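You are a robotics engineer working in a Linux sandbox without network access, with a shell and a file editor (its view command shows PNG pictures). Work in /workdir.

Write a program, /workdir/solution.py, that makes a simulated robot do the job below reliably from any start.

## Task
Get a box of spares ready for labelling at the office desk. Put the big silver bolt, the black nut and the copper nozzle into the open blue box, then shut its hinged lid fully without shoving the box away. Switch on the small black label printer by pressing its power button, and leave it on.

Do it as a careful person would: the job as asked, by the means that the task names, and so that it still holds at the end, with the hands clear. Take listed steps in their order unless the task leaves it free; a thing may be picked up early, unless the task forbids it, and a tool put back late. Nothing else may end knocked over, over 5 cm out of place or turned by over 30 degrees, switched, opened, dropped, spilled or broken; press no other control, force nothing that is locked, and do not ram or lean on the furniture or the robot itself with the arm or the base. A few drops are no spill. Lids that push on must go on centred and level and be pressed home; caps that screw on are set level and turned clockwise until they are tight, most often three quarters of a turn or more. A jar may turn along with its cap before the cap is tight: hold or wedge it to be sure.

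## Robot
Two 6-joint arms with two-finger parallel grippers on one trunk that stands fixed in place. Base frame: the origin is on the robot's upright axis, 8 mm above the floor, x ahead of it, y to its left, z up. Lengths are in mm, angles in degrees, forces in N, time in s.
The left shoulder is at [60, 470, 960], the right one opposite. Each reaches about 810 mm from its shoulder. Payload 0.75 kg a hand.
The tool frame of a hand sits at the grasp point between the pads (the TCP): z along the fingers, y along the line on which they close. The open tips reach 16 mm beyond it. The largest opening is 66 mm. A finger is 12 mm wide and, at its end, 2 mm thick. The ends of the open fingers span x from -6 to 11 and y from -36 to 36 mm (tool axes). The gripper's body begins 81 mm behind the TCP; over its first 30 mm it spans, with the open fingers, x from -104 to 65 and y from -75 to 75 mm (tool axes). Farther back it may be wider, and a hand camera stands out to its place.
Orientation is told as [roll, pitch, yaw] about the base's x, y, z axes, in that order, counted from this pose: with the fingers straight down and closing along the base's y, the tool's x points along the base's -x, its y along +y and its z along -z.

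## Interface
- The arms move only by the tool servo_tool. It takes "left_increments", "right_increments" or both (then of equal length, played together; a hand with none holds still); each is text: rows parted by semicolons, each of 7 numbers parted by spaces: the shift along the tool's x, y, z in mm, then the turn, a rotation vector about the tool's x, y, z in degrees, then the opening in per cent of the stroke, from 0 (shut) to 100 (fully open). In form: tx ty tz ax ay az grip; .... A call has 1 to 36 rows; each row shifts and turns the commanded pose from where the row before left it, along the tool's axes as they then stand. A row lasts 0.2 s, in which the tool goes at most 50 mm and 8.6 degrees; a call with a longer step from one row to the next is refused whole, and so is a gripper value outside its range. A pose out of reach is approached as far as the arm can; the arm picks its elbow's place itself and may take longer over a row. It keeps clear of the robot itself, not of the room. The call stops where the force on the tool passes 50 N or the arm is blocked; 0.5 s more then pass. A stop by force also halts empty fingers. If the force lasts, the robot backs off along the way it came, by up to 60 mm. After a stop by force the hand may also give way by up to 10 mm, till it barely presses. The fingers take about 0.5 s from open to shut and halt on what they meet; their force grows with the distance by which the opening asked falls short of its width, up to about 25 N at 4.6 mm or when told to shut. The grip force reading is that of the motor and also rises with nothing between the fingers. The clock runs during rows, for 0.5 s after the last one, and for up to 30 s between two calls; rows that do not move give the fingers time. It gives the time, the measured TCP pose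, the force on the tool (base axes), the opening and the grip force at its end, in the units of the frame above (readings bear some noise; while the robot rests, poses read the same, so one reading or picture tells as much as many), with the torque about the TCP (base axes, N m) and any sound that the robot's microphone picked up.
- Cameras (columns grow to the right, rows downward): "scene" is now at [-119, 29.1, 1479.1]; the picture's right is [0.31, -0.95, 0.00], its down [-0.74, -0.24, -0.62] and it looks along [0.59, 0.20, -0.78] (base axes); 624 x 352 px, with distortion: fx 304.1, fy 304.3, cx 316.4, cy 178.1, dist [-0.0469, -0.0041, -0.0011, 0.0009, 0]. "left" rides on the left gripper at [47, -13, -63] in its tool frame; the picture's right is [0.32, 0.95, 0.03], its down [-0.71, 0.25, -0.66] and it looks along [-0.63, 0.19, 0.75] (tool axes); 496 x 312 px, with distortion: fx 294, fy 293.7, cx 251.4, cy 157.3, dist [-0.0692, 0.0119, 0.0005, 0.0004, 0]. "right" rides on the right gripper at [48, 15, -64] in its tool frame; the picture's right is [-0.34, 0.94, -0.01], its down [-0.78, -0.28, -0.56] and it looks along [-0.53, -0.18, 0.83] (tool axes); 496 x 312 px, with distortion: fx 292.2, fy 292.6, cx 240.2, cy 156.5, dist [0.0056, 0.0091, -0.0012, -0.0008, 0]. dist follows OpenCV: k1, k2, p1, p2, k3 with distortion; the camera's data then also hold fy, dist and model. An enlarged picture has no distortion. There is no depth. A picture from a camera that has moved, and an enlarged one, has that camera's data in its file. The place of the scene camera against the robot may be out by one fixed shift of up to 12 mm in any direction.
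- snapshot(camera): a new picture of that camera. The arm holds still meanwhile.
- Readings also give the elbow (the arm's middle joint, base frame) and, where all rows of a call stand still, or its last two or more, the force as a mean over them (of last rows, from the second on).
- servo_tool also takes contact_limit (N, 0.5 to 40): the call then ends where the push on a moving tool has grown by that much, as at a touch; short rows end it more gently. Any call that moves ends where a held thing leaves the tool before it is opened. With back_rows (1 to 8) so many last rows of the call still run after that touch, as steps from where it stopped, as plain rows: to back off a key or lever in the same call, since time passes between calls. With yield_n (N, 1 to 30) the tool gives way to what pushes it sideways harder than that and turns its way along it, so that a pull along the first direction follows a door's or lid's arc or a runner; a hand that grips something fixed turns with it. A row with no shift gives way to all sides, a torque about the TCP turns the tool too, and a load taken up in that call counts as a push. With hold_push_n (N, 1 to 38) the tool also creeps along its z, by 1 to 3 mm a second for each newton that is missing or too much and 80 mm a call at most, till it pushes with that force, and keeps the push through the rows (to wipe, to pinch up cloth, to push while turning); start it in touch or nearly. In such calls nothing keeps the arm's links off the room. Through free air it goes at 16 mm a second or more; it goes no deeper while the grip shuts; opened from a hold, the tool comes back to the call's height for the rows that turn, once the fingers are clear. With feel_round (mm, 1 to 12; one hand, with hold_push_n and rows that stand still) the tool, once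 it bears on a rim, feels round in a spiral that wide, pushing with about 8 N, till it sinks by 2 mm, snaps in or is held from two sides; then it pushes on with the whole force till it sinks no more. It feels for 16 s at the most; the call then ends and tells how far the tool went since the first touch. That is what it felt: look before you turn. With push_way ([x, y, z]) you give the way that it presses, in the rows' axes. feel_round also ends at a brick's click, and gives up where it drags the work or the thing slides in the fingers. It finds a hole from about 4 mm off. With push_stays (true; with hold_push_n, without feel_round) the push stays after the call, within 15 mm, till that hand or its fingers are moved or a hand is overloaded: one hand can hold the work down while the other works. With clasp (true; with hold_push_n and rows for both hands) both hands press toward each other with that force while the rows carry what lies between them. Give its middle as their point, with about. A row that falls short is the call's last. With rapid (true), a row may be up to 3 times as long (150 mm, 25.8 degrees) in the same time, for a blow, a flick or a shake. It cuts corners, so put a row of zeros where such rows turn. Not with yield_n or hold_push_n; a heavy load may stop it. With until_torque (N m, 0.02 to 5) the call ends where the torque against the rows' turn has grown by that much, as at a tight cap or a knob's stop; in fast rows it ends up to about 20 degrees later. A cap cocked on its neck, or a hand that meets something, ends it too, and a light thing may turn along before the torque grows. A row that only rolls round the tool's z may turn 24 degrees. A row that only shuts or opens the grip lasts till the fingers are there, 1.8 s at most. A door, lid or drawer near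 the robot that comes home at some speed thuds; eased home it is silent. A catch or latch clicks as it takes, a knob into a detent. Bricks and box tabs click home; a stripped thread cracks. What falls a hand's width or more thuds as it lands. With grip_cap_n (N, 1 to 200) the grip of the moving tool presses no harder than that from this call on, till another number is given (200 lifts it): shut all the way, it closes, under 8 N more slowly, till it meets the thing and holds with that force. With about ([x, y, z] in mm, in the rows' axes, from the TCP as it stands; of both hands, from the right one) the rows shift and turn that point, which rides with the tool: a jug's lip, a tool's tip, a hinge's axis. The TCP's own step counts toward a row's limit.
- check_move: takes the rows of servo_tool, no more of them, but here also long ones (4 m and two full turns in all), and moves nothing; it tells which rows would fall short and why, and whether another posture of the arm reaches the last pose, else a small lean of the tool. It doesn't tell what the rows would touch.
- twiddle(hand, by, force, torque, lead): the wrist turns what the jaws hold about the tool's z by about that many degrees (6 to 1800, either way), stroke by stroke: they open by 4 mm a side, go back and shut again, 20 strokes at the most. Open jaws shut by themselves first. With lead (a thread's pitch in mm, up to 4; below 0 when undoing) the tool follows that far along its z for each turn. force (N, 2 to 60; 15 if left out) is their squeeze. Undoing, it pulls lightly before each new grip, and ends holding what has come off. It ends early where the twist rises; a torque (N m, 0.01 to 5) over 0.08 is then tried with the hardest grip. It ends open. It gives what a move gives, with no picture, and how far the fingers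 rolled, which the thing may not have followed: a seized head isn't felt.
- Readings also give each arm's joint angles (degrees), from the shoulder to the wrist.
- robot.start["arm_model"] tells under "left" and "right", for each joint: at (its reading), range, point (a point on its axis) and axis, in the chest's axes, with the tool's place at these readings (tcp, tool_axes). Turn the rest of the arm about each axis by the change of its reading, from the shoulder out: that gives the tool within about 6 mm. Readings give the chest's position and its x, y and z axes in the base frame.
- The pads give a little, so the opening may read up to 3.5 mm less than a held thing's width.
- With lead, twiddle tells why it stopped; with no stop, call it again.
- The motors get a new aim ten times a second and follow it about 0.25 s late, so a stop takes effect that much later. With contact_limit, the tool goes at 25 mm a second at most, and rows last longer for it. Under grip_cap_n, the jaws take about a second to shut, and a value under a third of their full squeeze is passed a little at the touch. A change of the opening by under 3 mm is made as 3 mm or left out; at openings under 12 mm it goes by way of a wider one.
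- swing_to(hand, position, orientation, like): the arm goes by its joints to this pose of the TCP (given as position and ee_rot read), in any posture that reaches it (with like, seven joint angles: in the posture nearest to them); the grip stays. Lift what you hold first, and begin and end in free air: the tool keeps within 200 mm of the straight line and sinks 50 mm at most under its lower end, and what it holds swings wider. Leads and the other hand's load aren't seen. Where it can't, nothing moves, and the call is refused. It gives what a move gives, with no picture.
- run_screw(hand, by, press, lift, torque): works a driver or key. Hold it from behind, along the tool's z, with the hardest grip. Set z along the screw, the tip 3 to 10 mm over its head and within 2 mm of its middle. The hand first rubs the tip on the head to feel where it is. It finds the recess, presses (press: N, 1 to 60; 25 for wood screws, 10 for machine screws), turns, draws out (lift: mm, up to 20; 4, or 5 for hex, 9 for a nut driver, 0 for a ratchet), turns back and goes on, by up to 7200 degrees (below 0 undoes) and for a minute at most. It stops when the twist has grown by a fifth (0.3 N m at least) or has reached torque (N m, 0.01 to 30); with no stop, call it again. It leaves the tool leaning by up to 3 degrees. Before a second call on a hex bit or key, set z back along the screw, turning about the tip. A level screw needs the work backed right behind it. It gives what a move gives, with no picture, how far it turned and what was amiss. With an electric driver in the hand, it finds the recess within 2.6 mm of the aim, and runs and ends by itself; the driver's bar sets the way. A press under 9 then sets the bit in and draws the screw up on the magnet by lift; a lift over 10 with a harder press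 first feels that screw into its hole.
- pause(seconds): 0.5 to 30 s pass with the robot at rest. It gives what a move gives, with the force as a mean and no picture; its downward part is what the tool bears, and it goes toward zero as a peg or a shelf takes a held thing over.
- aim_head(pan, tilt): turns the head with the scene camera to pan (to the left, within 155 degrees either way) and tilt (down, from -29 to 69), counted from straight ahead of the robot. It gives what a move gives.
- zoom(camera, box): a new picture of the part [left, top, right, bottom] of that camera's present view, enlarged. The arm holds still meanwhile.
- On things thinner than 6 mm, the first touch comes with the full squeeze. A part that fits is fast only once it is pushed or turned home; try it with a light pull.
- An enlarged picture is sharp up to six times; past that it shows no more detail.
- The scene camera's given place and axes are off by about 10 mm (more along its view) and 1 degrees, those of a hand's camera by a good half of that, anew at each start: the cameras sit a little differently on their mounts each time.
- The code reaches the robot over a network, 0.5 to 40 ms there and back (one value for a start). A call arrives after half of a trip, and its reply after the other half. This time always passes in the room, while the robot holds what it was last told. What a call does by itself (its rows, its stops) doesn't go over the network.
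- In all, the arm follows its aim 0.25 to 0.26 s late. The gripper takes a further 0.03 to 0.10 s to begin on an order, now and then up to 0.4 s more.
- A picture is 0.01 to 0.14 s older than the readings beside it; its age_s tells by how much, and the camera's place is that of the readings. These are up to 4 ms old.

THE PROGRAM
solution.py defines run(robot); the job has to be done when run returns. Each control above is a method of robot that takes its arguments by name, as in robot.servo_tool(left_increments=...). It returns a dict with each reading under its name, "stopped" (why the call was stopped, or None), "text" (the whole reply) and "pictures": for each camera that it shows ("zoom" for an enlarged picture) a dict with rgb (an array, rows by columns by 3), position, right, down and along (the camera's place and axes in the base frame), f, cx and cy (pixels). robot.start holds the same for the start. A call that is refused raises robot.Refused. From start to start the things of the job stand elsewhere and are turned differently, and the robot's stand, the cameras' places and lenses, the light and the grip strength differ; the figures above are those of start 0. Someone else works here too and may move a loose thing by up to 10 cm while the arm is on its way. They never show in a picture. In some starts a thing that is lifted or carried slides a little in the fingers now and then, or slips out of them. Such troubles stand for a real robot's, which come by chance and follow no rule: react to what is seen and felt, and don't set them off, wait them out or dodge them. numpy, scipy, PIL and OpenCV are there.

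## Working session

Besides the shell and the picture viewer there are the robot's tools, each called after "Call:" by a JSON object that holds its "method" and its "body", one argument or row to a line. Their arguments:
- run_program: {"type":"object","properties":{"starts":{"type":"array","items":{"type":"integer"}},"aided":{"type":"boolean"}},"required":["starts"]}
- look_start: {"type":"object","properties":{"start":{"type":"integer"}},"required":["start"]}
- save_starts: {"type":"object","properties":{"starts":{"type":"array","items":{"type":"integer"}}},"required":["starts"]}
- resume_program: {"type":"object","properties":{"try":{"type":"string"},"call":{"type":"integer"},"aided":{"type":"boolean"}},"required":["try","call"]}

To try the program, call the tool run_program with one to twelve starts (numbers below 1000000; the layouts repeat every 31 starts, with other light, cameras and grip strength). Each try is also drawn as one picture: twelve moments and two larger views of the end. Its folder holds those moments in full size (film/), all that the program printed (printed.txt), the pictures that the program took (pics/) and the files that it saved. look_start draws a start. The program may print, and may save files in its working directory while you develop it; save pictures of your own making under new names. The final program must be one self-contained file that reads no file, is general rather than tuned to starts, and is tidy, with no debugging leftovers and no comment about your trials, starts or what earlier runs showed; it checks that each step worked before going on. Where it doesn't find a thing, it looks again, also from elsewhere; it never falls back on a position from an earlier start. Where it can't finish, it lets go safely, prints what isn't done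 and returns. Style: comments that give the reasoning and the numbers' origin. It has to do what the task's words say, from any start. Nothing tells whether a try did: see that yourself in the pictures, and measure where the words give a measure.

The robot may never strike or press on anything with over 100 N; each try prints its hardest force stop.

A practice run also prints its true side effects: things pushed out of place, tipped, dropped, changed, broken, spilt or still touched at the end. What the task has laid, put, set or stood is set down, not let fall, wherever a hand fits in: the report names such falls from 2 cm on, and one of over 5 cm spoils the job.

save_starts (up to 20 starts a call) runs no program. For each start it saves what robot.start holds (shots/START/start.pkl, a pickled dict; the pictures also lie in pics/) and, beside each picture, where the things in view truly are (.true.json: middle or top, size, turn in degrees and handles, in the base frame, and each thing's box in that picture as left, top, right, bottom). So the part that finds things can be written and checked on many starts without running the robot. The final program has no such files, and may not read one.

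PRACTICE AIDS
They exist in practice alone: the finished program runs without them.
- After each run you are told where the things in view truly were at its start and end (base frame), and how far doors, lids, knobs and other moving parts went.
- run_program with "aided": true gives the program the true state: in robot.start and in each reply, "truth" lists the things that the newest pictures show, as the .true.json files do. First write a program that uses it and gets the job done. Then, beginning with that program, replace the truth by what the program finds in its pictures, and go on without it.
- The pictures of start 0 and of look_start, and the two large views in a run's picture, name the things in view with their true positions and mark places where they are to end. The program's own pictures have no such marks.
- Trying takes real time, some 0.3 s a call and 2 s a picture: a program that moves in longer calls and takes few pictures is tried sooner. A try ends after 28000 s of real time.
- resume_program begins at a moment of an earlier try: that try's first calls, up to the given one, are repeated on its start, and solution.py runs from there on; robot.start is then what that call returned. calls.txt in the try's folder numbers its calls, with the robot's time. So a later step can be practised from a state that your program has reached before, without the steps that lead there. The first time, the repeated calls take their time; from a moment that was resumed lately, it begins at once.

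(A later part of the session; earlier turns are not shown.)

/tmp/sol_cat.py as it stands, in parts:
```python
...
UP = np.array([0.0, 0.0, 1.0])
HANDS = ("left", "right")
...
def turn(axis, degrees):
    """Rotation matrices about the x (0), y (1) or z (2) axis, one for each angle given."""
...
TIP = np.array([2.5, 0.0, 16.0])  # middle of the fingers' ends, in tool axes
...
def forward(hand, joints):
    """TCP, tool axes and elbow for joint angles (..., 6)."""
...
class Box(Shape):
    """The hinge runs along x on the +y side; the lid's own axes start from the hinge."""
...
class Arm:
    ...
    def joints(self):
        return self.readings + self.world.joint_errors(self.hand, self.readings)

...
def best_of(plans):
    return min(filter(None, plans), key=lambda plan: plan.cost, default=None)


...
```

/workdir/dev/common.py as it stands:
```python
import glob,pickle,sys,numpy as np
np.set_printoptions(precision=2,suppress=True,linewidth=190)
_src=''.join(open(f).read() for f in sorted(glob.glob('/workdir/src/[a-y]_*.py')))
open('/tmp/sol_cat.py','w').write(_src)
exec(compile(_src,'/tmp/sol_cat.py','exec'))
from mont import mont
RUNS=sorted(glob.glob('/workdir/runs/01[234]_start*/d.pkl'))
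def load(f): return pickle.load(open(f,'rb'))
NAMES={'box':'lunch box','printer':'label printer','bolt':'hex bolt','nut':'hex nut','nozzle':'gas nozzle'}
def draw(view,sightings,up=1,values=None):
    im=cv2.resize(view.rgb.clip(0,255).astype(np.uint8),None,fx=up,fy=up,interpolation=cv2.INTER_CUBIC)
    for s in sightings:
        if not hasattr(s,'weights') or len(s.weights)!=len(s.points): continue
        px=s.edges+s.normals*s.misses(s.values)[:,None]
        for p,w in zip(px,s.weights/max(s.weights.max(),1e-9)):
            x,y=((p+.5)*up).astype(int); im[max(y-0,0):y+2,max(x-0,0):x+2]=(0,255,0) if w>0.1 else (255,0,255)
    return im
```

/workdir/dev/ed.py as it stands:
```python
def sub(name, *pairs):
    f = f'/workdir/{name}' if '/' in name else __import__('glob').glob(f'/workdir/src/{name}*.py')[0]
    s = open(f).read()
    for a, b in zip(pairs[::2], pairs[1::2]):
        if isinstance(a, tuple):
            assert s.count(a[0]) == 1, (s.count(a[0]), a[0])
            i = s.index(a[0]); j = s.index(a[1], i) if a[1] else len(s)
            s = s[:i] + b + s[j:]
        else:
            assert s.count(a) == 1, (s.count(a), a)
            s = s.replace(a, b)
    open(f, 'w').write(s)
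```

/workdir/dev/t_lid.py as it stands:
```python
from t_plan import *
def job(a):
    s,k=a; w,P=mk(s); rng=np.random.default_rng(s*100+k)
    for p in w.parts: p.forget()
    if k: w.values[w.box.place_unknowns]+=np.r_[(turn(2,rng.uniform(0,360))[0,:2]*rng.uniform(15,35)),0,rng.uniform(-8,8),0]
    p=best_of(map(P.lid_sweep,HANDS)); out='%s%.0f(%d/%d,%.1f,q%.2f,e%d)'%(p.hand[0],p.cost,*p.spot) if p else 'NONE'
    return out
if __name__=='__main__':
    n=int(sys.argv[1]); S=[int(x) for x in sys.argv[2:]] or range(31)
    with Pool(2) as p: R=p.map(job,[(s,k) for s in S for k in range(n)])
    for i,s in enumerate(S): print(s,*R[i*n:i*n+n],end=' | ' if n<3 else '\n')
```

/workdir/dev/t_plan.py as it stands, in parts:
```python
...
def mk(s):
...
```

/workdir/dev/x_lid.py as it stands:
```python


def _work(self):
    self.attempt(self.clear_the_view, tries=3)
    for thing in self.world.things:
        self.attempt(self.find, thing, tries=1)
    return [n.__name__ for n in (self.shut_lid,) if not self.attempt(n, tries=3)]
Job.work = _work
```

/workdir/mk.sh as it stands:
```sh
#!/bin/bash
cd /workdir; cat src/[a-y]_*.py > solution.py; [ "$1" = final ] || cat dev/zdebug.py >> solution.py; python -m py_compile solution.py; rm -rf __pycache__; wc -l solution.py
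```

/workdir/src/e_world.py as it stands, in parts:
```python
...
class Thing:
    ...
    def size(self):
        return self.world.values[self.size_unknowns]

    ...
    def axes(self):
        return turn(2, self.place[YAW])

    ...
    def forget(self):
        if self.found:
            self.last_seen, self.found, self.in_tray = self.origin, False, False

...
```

View /workdir/dev/m.png

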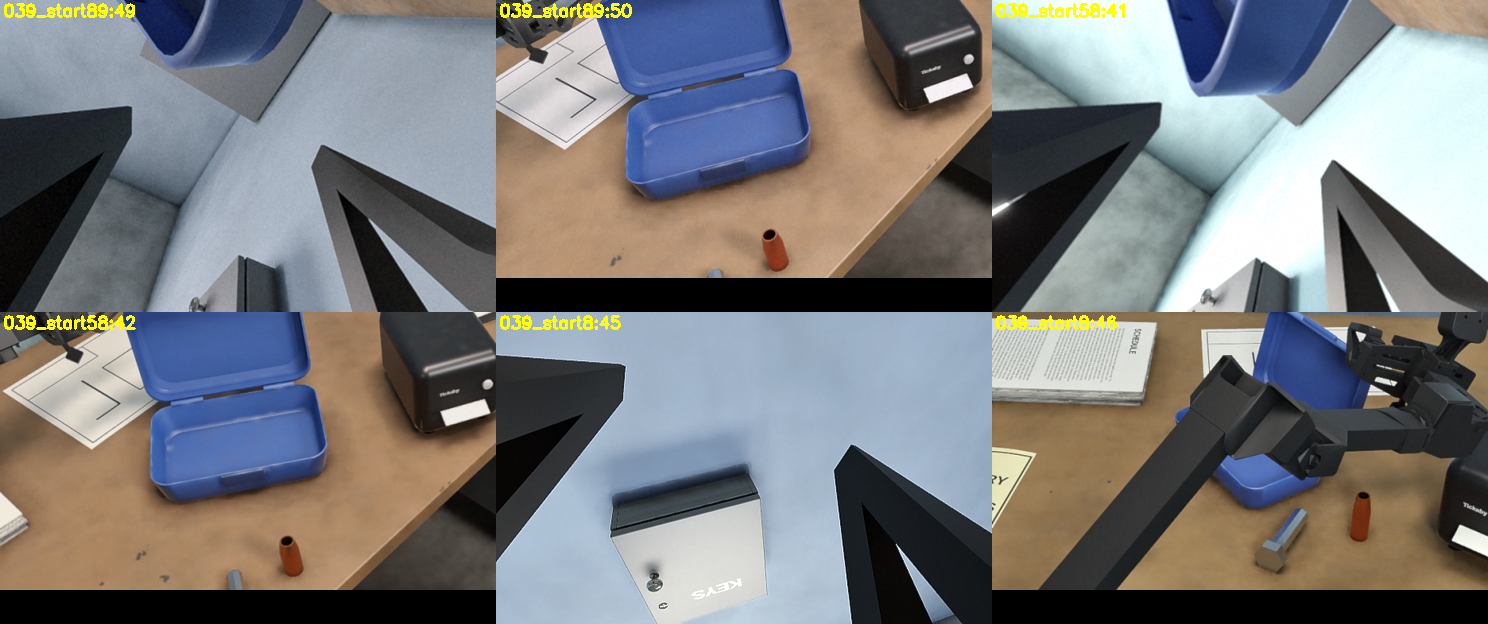

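```bash
cd /workdir/dev; cat > t_lid2.py <<'EOF'
from t_plan import *
np.set_printoptions(precision=2,suppress=True,linewidth=150)
for s in map(int,sys.argv[1:]):
    w,P=mk(s); [p.forget() for p in w.parts]; t=best_of(map(P.lid_sweep,HANDS)); print(s,t.hand,round(t.cost),t.spot)
    for k,a in list(zip(range(1,13),np.linspace(110,42,12)))[::4]+[(12,42)]:
        L=w.box.axes@turn(0,-a); tcp,ax,_=forward(t.hand,t.path[k]); f=lambda p:((L.T@(p-w.box.origin-w.box.axes@Box.HINGE*w.box.size[0]))/w.box.size[0]).round()
        print(round(a),'tips',*[f(tcp+ax@(TIP+[0,y,0])) for y in (-33,33)],'z',L.T@ax[:,2],'y',L.T@ax[:,1],t.path[k].round())
EOF
python t_lid2.py 27 0 12; grep -n "def box_misfit" -A22 ../src/e_world.py; grep -n "def blueness" -B1 -A8 ../src/d_vision.py
```

```text
27 left 43 (-79.5, -50, 0.7, 0.86, 60)
110 tips [ -53. -132.  -20.] [ -83. -132.   34.] z [ 0.87 -0.17  0.47] y [-0.48  0.01  0.88] [  6.  58.  62. -66. -55.  71.]
85 tips [ -65. -142.  -27.] [ -81. -130.   31.] z [ 0.95 -0.1   0.28] y [-0.26  0.19  0.95] [  4.  55.  70. -69. -74.  57.]
61 tips [ -78. -153.  -29.] [ -81. -130.   28.] z [ 1.   -0.06  0.07] y [-0.04  0.37  0.93] [  3.  54.  75. -80. -86.  43.]
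42 tips [ -88. -161.  -28.] [ -81. -130.   25.] z [ 0.99 -0.06 -0.09] y [0.11 0.5  0.86] [  2.  52.  79. -90. -88.  31.]
0 left 9 (-24, 0, 0.4, 0.94, 62)
110 tips [ -16. -128.  -37.] [ -16. -123.   26.] z [ 0.5   0.86 -0.06] y [-0.    0.07  1.  ] [  9.  37.  69.  37.  57. -29.]
85 tips [ -16. -139.  -38.] [ -16. -124.   24.] z [ 0.5   0.84 -0.21] y [-0.    0.24  0.97] [ 21.  30.  75.  17.  47. -14.]
61 tips [ -16. -150.  -37.] [ -16. -124.   21.] z [ 0.5   0.79 -0.35] y [0.   0.4  0.92] [ 33.  30.  78. -10.  43.   9.]
42 tips [ -16. -158.  -34.] [ -16. -125.   20.] z [ 0.5   0.74 -0.45] y [-0.    0.52  0.86] [ 42.  35.  77. -30.  45.  26.]
12 right 33 (0, 0, 1, 0.71, 45)
110 tips [  11. -125.   27.] [  -6. -110.  -35.] z [0.66 0.75 0.  ] y [-0.26  0.23 -0.94] [ 11.  19. 104.  55.  55.  69.]
85 tips [  11. -126.   22.] [  -6. -138.  -40.] z [ 0.66  0.68 -0.31] y [-0.26 -0.18 -0.95] [11. 27. 87. 51. 60. 78.]
61 tips [  11. -129.   18.] [  -6. -166.  -34.] z [ 0.66  0.49 -0.57] y [-0.26 -0.56 -0.79] [11. 39. 67. 47. 65. 84.]
42 tips [  11. -132.   16.] [  -6. -183.  -21.] z [ 0.66  0.28 -0.69] y [-0.26 -0.78 -0.57] [11. 50. 50. 46. 69. 89.]
133:    def box_misfit(self, view):
134-        """The share of blue beside the box and of desk in it; for views that hide its outline."""
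135-        box, (eye, axes) = self.box, self.camera(view)
136-        pixels = np.transpose(grid(*(range(2, side, 4) for side in view.size)))
137-        ends = view.cast(pixels, eye, axes, self.desk)
138-        shown = view.in_sight(pixels) & ~blocked(view.screens, eye, ends)
139-        column, row = pixels[shown].astype(int).T
140-        half = np.array([Box.HALF_LENGTH, Box.HALF_WIDTH, Box.RIM / 2]) * box.size[0]
141-        both = [(box.origin + half[2] * UP, box.axes, half), box.blocks()[4]]
142-        core, rind = (blocked([(*where, size + more) for *where, size in both], eye, ends[shown]) for more in (-12, 8))
143-        blue = view.blueness[row, column] > 0.6
144-        desk = view.bareness[row, column] - view.blueness[row, column] > 0.8
145-        return (np.sum(blue & ~rind) + np.sum(desk & core)) / max(np.sum(blue | core), 0.08 * len(pixels))
146-
147-    def sighting(self, view, thing, shape, place, spread):
148-        """A sighting to be fitted, of a thing that is thought to be at `place`."""
149-        shared = np.r_[thing.size_unknowns, self.desk_unknown, view.unknowns]
150-        covariance = block_diag(np.diag(np.square(np.r_[spread, 0.3])), self.covariance[np.ix_(shared, shared)])
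151-        return Sighting(view, shape, np.r_[place, 0, self.values[shared]], covariance)
152-
153-    def accept(self, thing, sighting, unmoved=False):
154-        """Take a sighting in. It has a place of its own, tied to the last unless the thing moved.
155-
```

```bash
cd /workdir/dev; python - <<'EOF'
from ed import sub
sub('h_', "Box.LID_DEPTH - 2] - (Box.CORNER - 5) * rim[:, 1]", "Box.LID_DEPTH] - (Box.CORNER - Box.BEVEL) * rim[:, 1]",
"- 16 * UP\n", "- 19 * UP\n",
("        keep = (squareness", "        tools, side = "), """        overlap = (tools[..., 2] * inward[:, None]).sum(-1).min(0)  # per mm of finger past the spot
        keep = (squareness > 0.4) & (overlap > 0.25)
""",
"60 * (1 - squareness[keep]) + twisting", "60 * (1 - squareness[keep]) + 30 * (1 - overlap[keep]) + twisting")
sub('c_', "HINGE, LID_WIDTH, LID_DEPTH = np.array([0.0, 71.0, 44.3]), 141.5, 28.7","HINGE, LID_WIDTH, LID_DEPTH, BEVEL = np.array([0.0, 71.0, 44.3]), 141.5, 28.7, 11.2", "(11.2, self.LID_DEPTH)","(self.BEVEL, self.LID_DEPTH)")
sub('h_', "int(joints[:, best, 2].min())", "int(100*overlap[keep][best])")
EOF
cd ..; bash mk.sh; cd dev; time python t_lid.py 1; echo; python t_lid.py 6 27 30 10 13 12; python t_lid2.py 27 12
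```

```text
2367 solution.py
0 l22(-48/0,0.7,q0.89,e74) | 1 l18(48/0,0.7,q0.90,e83) | 2 l25(-48/0,0.7,q0.90,e72) | 3 l35(79/25,0.7,q0.91,e71) | 4 r18(48/0,0.7,q0.90,e80) | 5 l17(0/0,0.7,q0.90,e83) | 6 l19(-48/0,0.7,q0.90,e80) | 7 l19(-24/0,0.7,q0.89,e74) | 8 l39(79/50,0.7,q0.89,e74) | 9 l17(0/0,0.7,q0.90,e83) | 10 r46(-79/-50,0.7,q0.89,e64) | 11 l32(-79/-25,0.7,q0.91,e82) | 12 r45(-79/-50,1.0,q0.76,e65) | 13 l48(-79/-50,1.0,q0.76,e58) | 14 l33(-79/-25,0.4,q0.94,e56) | 15 l28(0/0,0.7,q0.84,e67) | 16 l18(48/0,0.7,q0.90,e83) | 17 r34(79/25,0.4,q0.94,e56) | 18 l19(-24/0,0.7,q0.89,e77) | 19 l33(79/25,0.7,q0.91,e71) | 20 l21(-48/0,0.7,q0.90,e72) | 21 l31(79/25,0.7,q0.91,e79) | 22 l18(-48/0,0.7,q0.90,e83) | 23 r38(24/0,1.0,q0.78,e71) | 24 l33(-79/-25,0.7,q0.91,e79) | 25 l23(-48/0,0.7,q0.90,e72) | 26 l18(48/0,0.7,q0.90,e83) | 27 l63(-79/-75,0.4,q0.87,e79) | 28 l19(-24/0,0.7,q0.89,e74) | 29 r39(79/25,0.4,q0.94,e56) | 30 r45(79/50,0.7,q0.89,e64) | 
27 l63(-79/-75,0.4,q0.87,e79) l63(-79/-75,0.4,q0.87,e79) l58(-79/-50,1.0,q0.76,e58) l75(-79/-50,0.4,q0.88,e55) l45(-79/-50,0.7,q0.89,e64) l64(-79/-75,0.4,q0.87,e79)
30 r45(79/50,0.7,q0.89,e64) l122(-79/-50,0.7,q0.62,e43) r46(79/50,0.7,q0.89,e64) r55(79/50,0.7,q0.86,e73) NONE r46(79/50,0.7,q0.89,e64)
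10 r46(-79/-50,0.7,q0.89,e64) r65(-79/-50,0.7,q0.89,e73) r37(-79/-25,0.7,q0.91,e71) r43(-79/-50,0.7,q0.89,e64) r71(-79/-50,0.7,q0.89,e73) r64(-79/-50,0.7,q0.89,e73)
13 l48(-79/-50,1.0,q0.76,e58) l48(-79/-50,1.0,q0.76,e58) l39(-79/-50,0.7,q0.89,e64) l38(-79/-50,0.7,q0.89,e74) r45(-79/-25,0.7,q0.91,e71) l49(-79/-50,1.0,q0.76,e58)
12 r45(-79/-50,1.0,q0.76,e65) r40(-79/-25,0.7,q0.86,e60) r40(-79/-50,0.7,q0.89,e74) r48(-79/-50,1.0,q0.76,e58) r45(-79/-50,1.0,q0.76,e58) r46(-79/-50,1.0,q0.76,e58)
27 left 63 (-79.5, -75, 0.4, 0.87, 79)
110 tips [ -78. -122.   37.] [ -60. -158.   -9.] z [ 0.87 -0.17  0.47] y [ 0.29 -0.59 -0.76] [  6.  59.  58. -68. -54. -71.]
85 tips [ -77. -122.   34.] [ -67. -160.  -13.] z [ 0.93 -0.15  0.33] y [ 0.17 -0.62 -0.77] [  5.  57.  69. -64. -74. -98.]
61 tips [ -77. -122.   32.] [ -74. -162.  -15.] z [ 0.97 -0.14  0.17] y [ 0.04 -0.65 -0.76] [   4.   57.   75.  -72.  -88. -121.]
42 tips [ -76. -122.   30.] [ -80. -164.  -15.] z [ 0.99 -0.14  0.06] y [-0.05 -0.68 -0.73] [   3.   57.   77.  -81.  -92. -140.]
12 right 45 (-79.5, -50, 1, 0.76, 65)
110 tips [ -75. -117.   35.] [ -58. -102.  -26.] z [0.85 0.41 0.33] y [ 0.26  0.23 -0.94] [-1. 41. 76. 52. 95. 47.]
85 tips [ -74. -117.   27.] [ -78. -119.  -38.] z [ 0.89  0.44 -0.08] y [-0.07 -0.04 -1.  ] [-3. 43. 71. 61. 89. 65.]
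61 tips [ -76. -118.   20.] [-101. -138.  -37.] z [ 0.8   0.37 -0.48] y [-0.38 -0.31 -0.87] [-2. 45. 66. 59. 77. 85.]
42 tips [ -79. -121.   15.] [-116. -151.  -29.] z [ 0.65  0.24 -0.72] y [-0.57 -0.47 -0.67] [  1.  47.  59.  48.  69. 103.]
real	0m27.937s
user	0m54.495s
sys	0m0.199s
```

```bash
cd /workdir/dev; python - <<'EOF'
from ed import sub
sub('h_', "- 19 * UP\n", "- 15 * UP\n", "twisting = 20 * (spot[0] / 100) ** 4 + 60 * (tools[0, :, :, 1] @ carry[0, :, 0]) ** 2",
"twisting = 20 * (aside / 100) ** 4 + 12 * (around != 0) + 50 * (tools[0, :, :, 1] @ carry[0, :, 0]) ** 2")
EOF
cd ..; bash mk.sh; cd dev; time python t_lid.py 1; echo; python t_lid.py 6 27 30 10; python t_lid2.py 27 
```

```text
2367 solution.py
0 l19(-72/0,0.4,q0.95,e82) | 1 l14(48/0,0.4,q0.95,e85) | 2 l24(-48/0,0.7,q0.90,e72) | 3 l42(79/50,0.7,q0.89,e74) | 4 r14(48/0,0.4,q0.95,e82) | 5 l14(48/0,0.4,q0.95,e85) | 6 l15(48/0,0.4,q0.95,e82) | 7 l19(-24/0,0.7,q0.89,e74) | 8 l44(79/50,0.7,q0.89,e74) | 9 l14(48/0,0.4,q0.95,e85) | 10 r51(-79/-50,0.7,q0.89,e64) | 11 l34(-48/0,0.7,q0.90,e58) | 12 r51(-79/-50,1.0,q0.76,e65) | 13 l48(-79/-75,0.7,q0.85,e79) | 14 l36(-48/0,0.4,q0.92,e40) | 15 l28(0/0,0.7,q0.84,e67) | 16 l15(48/0,0.4,q0.95,e82) | 17 r39(48/0,0.4,q0.88,e37) | 18 l19(0/0,0.4,q0.91,e76) | 19 l42(79/25,0.7,q0.91,e71) | 20 l21(-48/0,0.7,q0.90,e72) | 21 l32(24/0,0.7,q0.86,e63) | 22 l15(-48/0,0.4,q0.95,e85) | 23 r35(-24/0,0.7,q0.87,e62) | 24 l42(-72/0,0.7,q0.90,e41) | 25 l22(-48/0,0.7,q0.90,e72) | 26 l15(48/0,0.4,q0.95,e85) | 27 l63(-79/-75,0.4,q0.87,e79) | 28 l19(-48/0,0.4,q0.95,e82) | 29 r46(79/50,0.4,q0.93,e83) | 30 r49(79/50,0.7,q0.89,e64) | 
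27 l63(-79/-75,0.4,q0.87,e79) l65(-79/-50,0.7,q0.89,e55) l54(-79/-50,0.7,q0.89,e64) l72(-79/-50,0.7,q0.89,e55) l50(-79/-50,0.7,q0.89,e64) l63(-79/-75,0.4,q0.87,e79)
30 r49(79/50,0.7,q0.89,e64) l119(-79/-50,0.7,q0.62,e43) r50(79/50,0.7,q0.89,e64) r55(79/50,0.7,q0.89,e64) NONE r50(79/50,0.7,q0.89,e64)
10 r51(-79/-50,0.7,q0.89,e64) r62(-79/-50,0.7,q0.89,e73) r43(-72/0,0.7,q0.87,e40) r48(-79/-50,0.7,q0.89,e64) r68(-79/-50,0.7,q0.89,e73) r61(-79/-50,0.7,q0.89,e73)
27 left 63 (-79.5, -75, 0.4, 0.87, 79)
110 tips [ -82. -122.   35.] [ -64. -158.  -11.] z [ 0.87 -0.17  0.47] y [ 0.29 -0.59 -0.76] [  6.  59.  60. -68. -55. -71.]
85 tips [ -81. -121.   33.] [ -70. -160.  -14.] z [ 0.93 -0.15  0.33] y [ 0.17 -0.62 -0.77] [  4.  56.  70. -64. -75. -98.]
61 tips [ -80. -121.   31.] [ -78. -162.  -15.] z [ 0.97 -0.14  0.17] y [ 0.04 -0.65 -0.76] [   3.   57.   75.  -72.  -88. -121.]
42 tips [ -80. -121.   29.] [ -83. -163.  -16.] z [ 0.99 -0.14  0.06] y [-0.05 -0.68 -0.73] [   3.   57.   77.  -82.  -93. -140.]
real	0m29.629s
user	0m58.156s
sys	0m0.140s
```

```bash
cd /workdir/dev; sed -i 's/rng.uniform(15,35)),0,rng.uniform(-8,8),0\]/rng.uniform(8,18)),rng.uniform(-10,10),rng.uniform(-2,2),rng.uniform(-1,1)]/' t_lid.py; python t_lid.py 16 27 30 10 | sed -E 's/\([^)]*\)//g'; cd ..; cat src/[a-y]_*.py dev/x_lid.py dev/zdebug.py > solution.py; python -m py_compile solution.py; rm -rf __pycache__
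```

```text
27 l63 l52 l63 l63 l63 l65 l62 l63 l63 l66 l63 l64 l65 l68 l65 l54
30 r49 r54 r48 r52 r55 r51 r50 r47 r55 r50 r49 r54 r48 r50 r50 r50
10 r51 r48 r48 r49 r56 r52 r49 r57 r47 r57 r49 r49 r45 r57 r46 r48
```

Call:
{"method": "run_program", "body": {
  "starts": [89,120,92,41,44,43,60],
  "aided": true
}}

```text
start 89: the program ran to its end; ended at 117 s after 74 calls; force stops 0; side effects: none; picture: runs/040_start89/film.png
truly, at the start (base frame, mm): hex bolt middle [356.0, 146.0, 755.0], turned 11.0 degrees; lunch box middle [602.0, 148.0, 763.0], turned -85.0 degrees; hex nut middle [363.0, 292.0, 748.0], turned 157.0 degrees; gas nozzle middle [402.0, 85.0, 769.0], turned 112.0 degrees; lunch box lid middle [722.0, 158.0, 858.0], turned to 105.0 degrees (shut 0.0, open 105.0); label printer power button middle [597.0, -190.0, 823.0], slid to -0.0 (shut 0.0, open 2.0)
truly, at the end (base frame, mm): hex bolt middle [356.0, 146.0, 755.0], turned 11.0 degrees; lunch box middle [601.0, 145.0, 763.0], turned -85.0 degrees; hex nut middle [363.0, 292.0, 748.0], turned 157.0 degrees; gas nozzle middle [402.0, 85.0, 769.0], turned 112.0 degrees; lunch box lid middle [598.0, 145.0, 812.0], turned to -0.0 degrees (shut 0.0, open 105.0)
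truly, parts that move: lunch box lid turns from 0 (shut) to 105 (open) degrees: 105 at the start, -0 to 105 on the way, -0 at the end; label printer power button slides from 0 (shut) to 2 (open) mm: -0 at the start, -0 to -0 on the way, -0 at the end
The job is done.

start 120: the program ran to its end; ended at 117 s after 76 calls; force stops 0; side effects: none; picture: runs/040_start120/film.png
truly, at the start (base frame, mm): hex bolt middle [356.0, 146.0, 755.0], turned 11.0 degrees; lunch box middle [602.0, 148.0, 763.0], turned -85.0 degrees; hex nut middle [363.0, 292.0, 748.0], turned 157.0 degrees; gas nozzle middle [402.0, 85.0, 769.0], turned 112.0 degrees; lunch box lid middle [722.0, 159.0, 858.0], turned to 105.0 degrees (shut 0.0, open 105.0); label printer power button middle [597.0, -190.0, 823.0], slid to -0.0 (shut 0.0, open 2.0); delivery note middle [260.0, 434.0, 741.0], its own corners [[132.0, 439.0, 740.0], [212.0, 315.0, 740.0], [388.0, 429.0, 740.0], [308.0, 553.0, 740.0]], 100% lying open
truly, at the end (base frame, mm): hex bolt middle [356.0, 146.0, 755.0], turned 11.0 degrees; lunch box middle [598.0, 140.0, 763.0], turned -81.0 degrees; hex nut middle [363.0, 292.0, 748.0], turned 157.0 degrees; gas nozzle middle [402.0, 85.0, 769.0], turned 112.0 degrees; lunch box lid middle [595.0, 140.0, 812.0], turned to -0.0 degrees (shut 0.0, open 105.0)
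truly, parts that move: lunch box lid turns from 0 (shut) to 105 (open) degrees: 105 at the start, -0 to 105 on the way, -0 at the end; label printer power button slides from 0 (shut) to 2 (open) mm: -0 at the start, -0 to -0 on the way, -0 at the end
The job is done.

start 92: the program ran to its end; ended at 183 s after 121 calls; force stops 0; side effects: none; picture: runs/040_start92/film.png
truly, at the start (base frame, mm): hex bolt middle [381.0, 71.0, 756.0], turned 3.0 degrees; lunch box middle [541.0, 179.0, 764.0], turned -116.0 degrees; hex nut middle [313.0, 163.0, 749.0], turned 20.0 degrees; gas nozzle middle [501.0, 3.0, 773.0], turned 4.0 degrees; lunch box lid middle [647.0, 126.0, 857.0], turned to 105.0 degrees (shut 0.0, open 105.0); label printer power button middle [645.0, -207.0, 824.0], slid to -0.0 (shut 0.0, open 2.0); delivery note middle [212.0, 388.0, 742.0], its own corners [[85.0, 377.0, 741.0], [180.0, 264.0, 741.0], [340.0, 399.0, 741.0], [245.0, 512.0, 741.0]], 100% lying open
truly, at the end (base frame, mm): hex bolt middle [381.0, 71.0, 756.0], turned 3.0 degrees; lunch box middle [542.0, 179.0, 764.0], turned -116.0 degrees; hex nut middle [313.0, 163.0, 749.0], turned 20.0 degrees; gas nozzle middle [501.0, 3.0, 773.0], turned 4.0 degrees; lunch box lid middle [539.0, 180.0, 812.0], turned to -0.0 degrees (shut 0.0, open 105.0)
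truly, parts that move: lunch box lid turns from 0 (shut) to 105 (open) degrees: 105 at the start, -0 to 105 on the way, -0 at the end; label printer power button slides from 0 (shut) to 2 (open) mm: -0 at the start, -0 to -0 on the way, -0 at the end
Setback: the box seemed out of place
The job is done.

start 41: the program ran to its end; ended at 101 s after 65 calls; force stops 0; side effects: none; picture: runs/040_start41/film.png
truly, at the start (base frame, mm): hex bolt middle [423.0, -86.0, 757.0], turned 18.0 degrees; lunch box middle [571.0, -267.0, 764.0], turned -43.0 degrees; hex nut middle [544.0, -27.0, 750.0], turned 160.0 degrees; gas nozzle middle [400.0, -195.0, 773.0], turned 144.0 degrees; lunch box lid middle [651.0, -181.0, 856.0], turned to 105.0 degrees (shut 0.0, open 105.0); label printer power button middle [454.0, -396.0, 825.0], slid to -0.0 (shut 0.0, open 2.0); label printer middle [474.0, -488.0, 807.0], turned 170.0 degrees; delivery note middle [546.0, 142.0, 742.0], its own corners [[454.0, 231.0, 742.0], [431.0, 85.0, 742.0], [638.0, 53.0, 742.0], [661.0, 199.0, 742.0]], 100% lying open
truly, at the end (base frame, mm): hex bolt middle [423.0, -86.0, 757.0], turned 18.0 degrees; lunch box middle [572.0, -266.0, 764.0], turned -43.0 degrees; hex nut middle [544.0, -27.0, 750.0], turned 160.0 degrees; gas nozzle middle [400.0, -195.0, 773.0], turned 144.0 degrees; lunch box lid middle [570.0, -268.0, 812.0], turned to -0.0 degrees (shut 0.0, open 105.0)
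truly, parts that move: lunch box lid turns from 0 (shut) to 105 (open) degrees: 105 at the start, -0 to 105 on the way, -0 at the end; label printer power button slides from 0 (shut) to 2 (open) mm: -0 at the start, -0 to -0 on the way, -0 at the end
The job is done.

start 44: the program ran to its end; ended at 121 s after 78 calls; force stops 0; side effects: none; picture: runs/040_start44/film.png
truly, at the start (base frame, mm): hex bolt middle [411.0, 21.0, 772.0], turned 0.0 degrees; lunch box middle [612.0, 186.0, 778.0], turned 48.0 degrees; hex nut middle [301.0, 180.0, 764.0], turned 51.0 degrees; gas nozzle middle [535.0, -42.0, 786.0], turned 81.0 degrees; lunch box lid middle [525.0, 264.0, 871.0], turned to 105.0 degrees (shut 0.0, open 105.0); label printer power button middle [666.0, -179.0, 839.0], slid to -0.0 (shut 0.0, open 2.0); delivery note middle [248.0, 394.0, 756.0], its own corners [[120.0, 395.0, 756.0], [204.0, 274.0, 756.0], [376.0, 393.0, 756.0], [292.0, 515.0, 756.0]], 100% lying open
truly, at the end (base frame, mm): hex bolt middle [411.0, 21.0, 772.0], turned 0.0 degrees; lunch box middle [612.0, 186.0, 778.0], turned 49.0 degrees; hex nut middle [301.0, 180.0, 764.0], turned 51.0 degrees; gas nozzle middle [535.0, -42.0, 786.0], turned 81.0 degrees; lunch box lid middle [614.0, 184.0, 826.0], turned to -0.0 degrees (shut 0.0, open 105.0)
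truly, parts that move: lunch box lid turns from 0 (shut) to 105 (open) degrees: 105 at the start, -0 to 105 on the way, -0 at the end; label printer power button slides from 0 (shut) to 2 (open) mm: -0 at the start, -0 to -0 on the way, -0 at the end
The job is done.

start 43: the program ran to its end; ended at 110 s after 82 calls; force stops 0; side effects: none; picture: runs/040_start43/film.png
truly, at the start (base frame, mm): hex bolt middle [343.0, -102.0, 770.0], turned -2.0 degrees; lunch box middle [590.0, -220.0, 778.0], turned 102.0 degrees; hex nut middle [450.0, 8.0, 763.0], turned 100.0 degrees; gas nozzle middle [344.0, -253.0, 785.0], turned 141.0 degrees; lunch box lid middle [480.0, -243.0, 867.0], turned to 105.0 degrees (shut 0.0, open 105.0); label printer power button middle [416.0, -430.0, 839.0], slid to -0.0 (shut 0.0, open 2.0); label printer middle [445.0, -520.0, 821.0], turned 176.0 degrees; delivery note middle [419.0, 132.0, 757.0], its own corners [[318.0, 212.0, 756.0], [309.0, 64.0, 756.0], [519.0, 51.0, 756.0], [528.0, 199.0, 756.0]], 100% lying open
truly, at the end (base frame, mm): hex bolt middle [343.0, -102.0, 770.0], turned -2.0 degrees; lunch box middle [588.0, -221.0, 778.0], turned 102.0 degrees; hex nut middle [450.0, 8.0, 763.0], turned 100.0 degrees; gas nozzle middle [344.0, -253.0, 785.0], turned 141.0 degrees; lunch box lid middle [591.0, -221.0, 823.0], turned to -0.0 degrees (shut 0.0, open 105.0)
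truly, parts that move: lunch box lid turns from 0 (shut) to 105 (open) degrees: 105 at the start, -0 to 105 on the way, -0 at the end; label printer power button slides from 0 (shut) to 2 (open) mm: -0 at the start, -0 to -0 on the way, -0 at the end
The job is done.

start 60: the program ran to its end; ended at 173 s after 105 calls; force stops 0; side effects: none; picture: runs/040_start60/film.png
truly, at the start (base frame, mm): hex bolt middle [340.0, 44.0, 764.0], turned 166.0 degrees; lunch box middle [558.0, 147.0, 769.0], turned -153.0 degrees; hex nut middle [325.0, 141.0, 756.0], turned -147.0 degrees; gas nozzle middle [493.0, -16.0, 776.0], turned 98.0 degrees; lunch box lid middle [608.0, 46.0, 859.0], turned to 105.0 degrees (shut 0.0, open 105.0); label printer power button middle [663.0, -201.0, 830.0], slid to -0.0 (shut 0.0, open 2.0); delivery note middle [285.0, 304.0, 748.0], its own corners [[156.0, 303.0, 747.0], [242.0, 183.0, 747.0], [413.0, 305.0, 747.0], [327.0, 425.0, 747.0]], 100% lying open; stack of paper middle [493.0, 506.0, 759.0], turned -136.0 degrees
truly, at the end (base frame, mm): hex bolt middle [340.0, 44.0, 764.0], turned 166.0 degrees; lunch box middle [561.0, 146.0, 769.0], turned -154.0 degrees; hex nut middle [325.0, 141.0, 756.0], turned -147.0 degrees; gas nozzle middle [493.0, -16.0, 776.0], turned 98.0 degrees; lunch box lid middle [560.0, 148.0, 815.0], turned to -0.0 degrees (shut 0.0, open 105.0)
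truly, parts that move: lunch box lid turns from 0 (shut) to 105 (open) degrees: 105 at the start, -0 to 105 on the way, -0 at the end; label printer power button slides from 0 (shut) to 2 (open) mm: -0 at the start, -0 to -0 on the way, -0 at the end
The job is done.
```

```bash
cd /workdir; for s in 89 120 92 41 44 43 60; do echo == $s; grep -E "sweep \(" runs/040_start$s/log.txt | tail -1; grep -E "TRUTH lunch box \[|SETB" runs/040_start$s/log.txt | cut -c1-120; done
```

```text
== 89
 40    62     sweep ('left', 65, (-79.5, -75, 0.4, 0.87, 79))
 44    69    TRUTH lunch box [602.0, 148.0, 763.0] -> [600.0, 145.0, 763.0] yaw -85.0 tilt 0 
== 120
 37    54     sweep ('left', 66, (-79.5, -75, 0.4, 0.87, 79))
 44    68    TRUTH lunch box [602.0, 148.0, 763.0] -> [594.0, 140.0, 763.0] yaw -81.0 tilt 0 
== 92
 60    89     sweep ('right', 50, (79.5, 50, 0.4, 0.93, 83))
 57    86   SETBACK in swing_lid the box seemed out of place
== 41
 34    56     sweep ('right', 49, (-79.5, -50, 0.7, 0.89, 64))
== 44
 41    64     sweep ('left', 47, (-79.5, -75, 0.7, 0.85, 79))
== 43
 36    59     sweep ('right', 50, (0, 0, 1, 0.72, 28))
 62    87    TRUTH lunch box [590.0, -220.0, 778.0] -> [592.0, -219.0, 778.0] yaw 102.0 tilt 0 
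 74    96    TRUTH lunch box [592.0, -219.0, 778.0] -> [588.0, -221.0, 778.0] yaw 102.0 tilt 0 
== 60
 41    69     sweep ('right', 45, (79.5, 50, 0.4, 0.93, 83))
 89   150    TRUTH lunch box [558.0, 147.0, 769.0] -> [561.0, 147.0, 769.0] yaw -154.0 tilt 0 
```

```bash
cd /workdir && cat mk.sh && wc -l src/*.py && bash mk.sh && wc -l solution.py && cat dev/ev.sh && cat dev/ed.py
```

```text
#!/bin/bash
cd /workdir; cat src/[a-y]_*.py > solution.py; [ "$1" = final ] || cat dev/zdebug.py >> solution.py; python -m py_compile solution.py; rm -rf __pycache__; wc -l solution.py
    27 src/a_head.py
   133 src/b_kin.py
   214 src/c_shapes.py
   366 src/d_vision.py
   317 src/e_world.py
   209 src/f_arm.py
   214 src/g_room.py
   330 src/h_plans.py
   210 src/i_scout.py
   260 src/j_job.py
  2280 total
2367 solution.py
2367 solution.py
#!/bin/bash
# brief events of a run number
for d in /workdir/runs/$1_*; do echo -n "== ${d##*start}: "; grep -E "lamp|EVENT|pressed False|tapped (16|2)|SETB|misfit .* 0\.(0[5-9]|[1-9])|lid -?[0-9]\.|REFUSED|Error|search|DROPPED|RELAX|WAYOUT|end cpu" $d/log.txt | sed -E 's/ +/ /g; s/^ ?([0-9]+) [0-9]+/\1/; s/\+ box . v[01]\.[0-9]+ m.*\] lid/lid/; s/ s[01]\.[0-9]+ .*//; s/EVENT servo_tool (None )?//; s/SETBACK in/!/; s/(lamp \w+ -?0\...)[0-9]*/\1/' | cut -c1-120 | tr '\n' ';'; echo; done
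def sub(name, *pairs):
    f = f'/workdir/{name}' if '/' in name else __import__('glob').glob(f'/workdir/src/{name}*.py')[0]
    s = open(f).read()
    for a, b in zip(pairs[::2], pairs[1::2]):
        if isinstance(a, tuple):
            assert s.count(a[0]) == 1, (s.count(a[0]), a[0])
            i = s.index(a[0]); j = s.index(a[1], i) if a[1] else len(s)
            s = s[:i] + b + s[j:]
        else:
            assert s.count(a) == 1, (s.count(a), a)
            s = s.replace(a, b)
    open(f, 'w').write(s)
```

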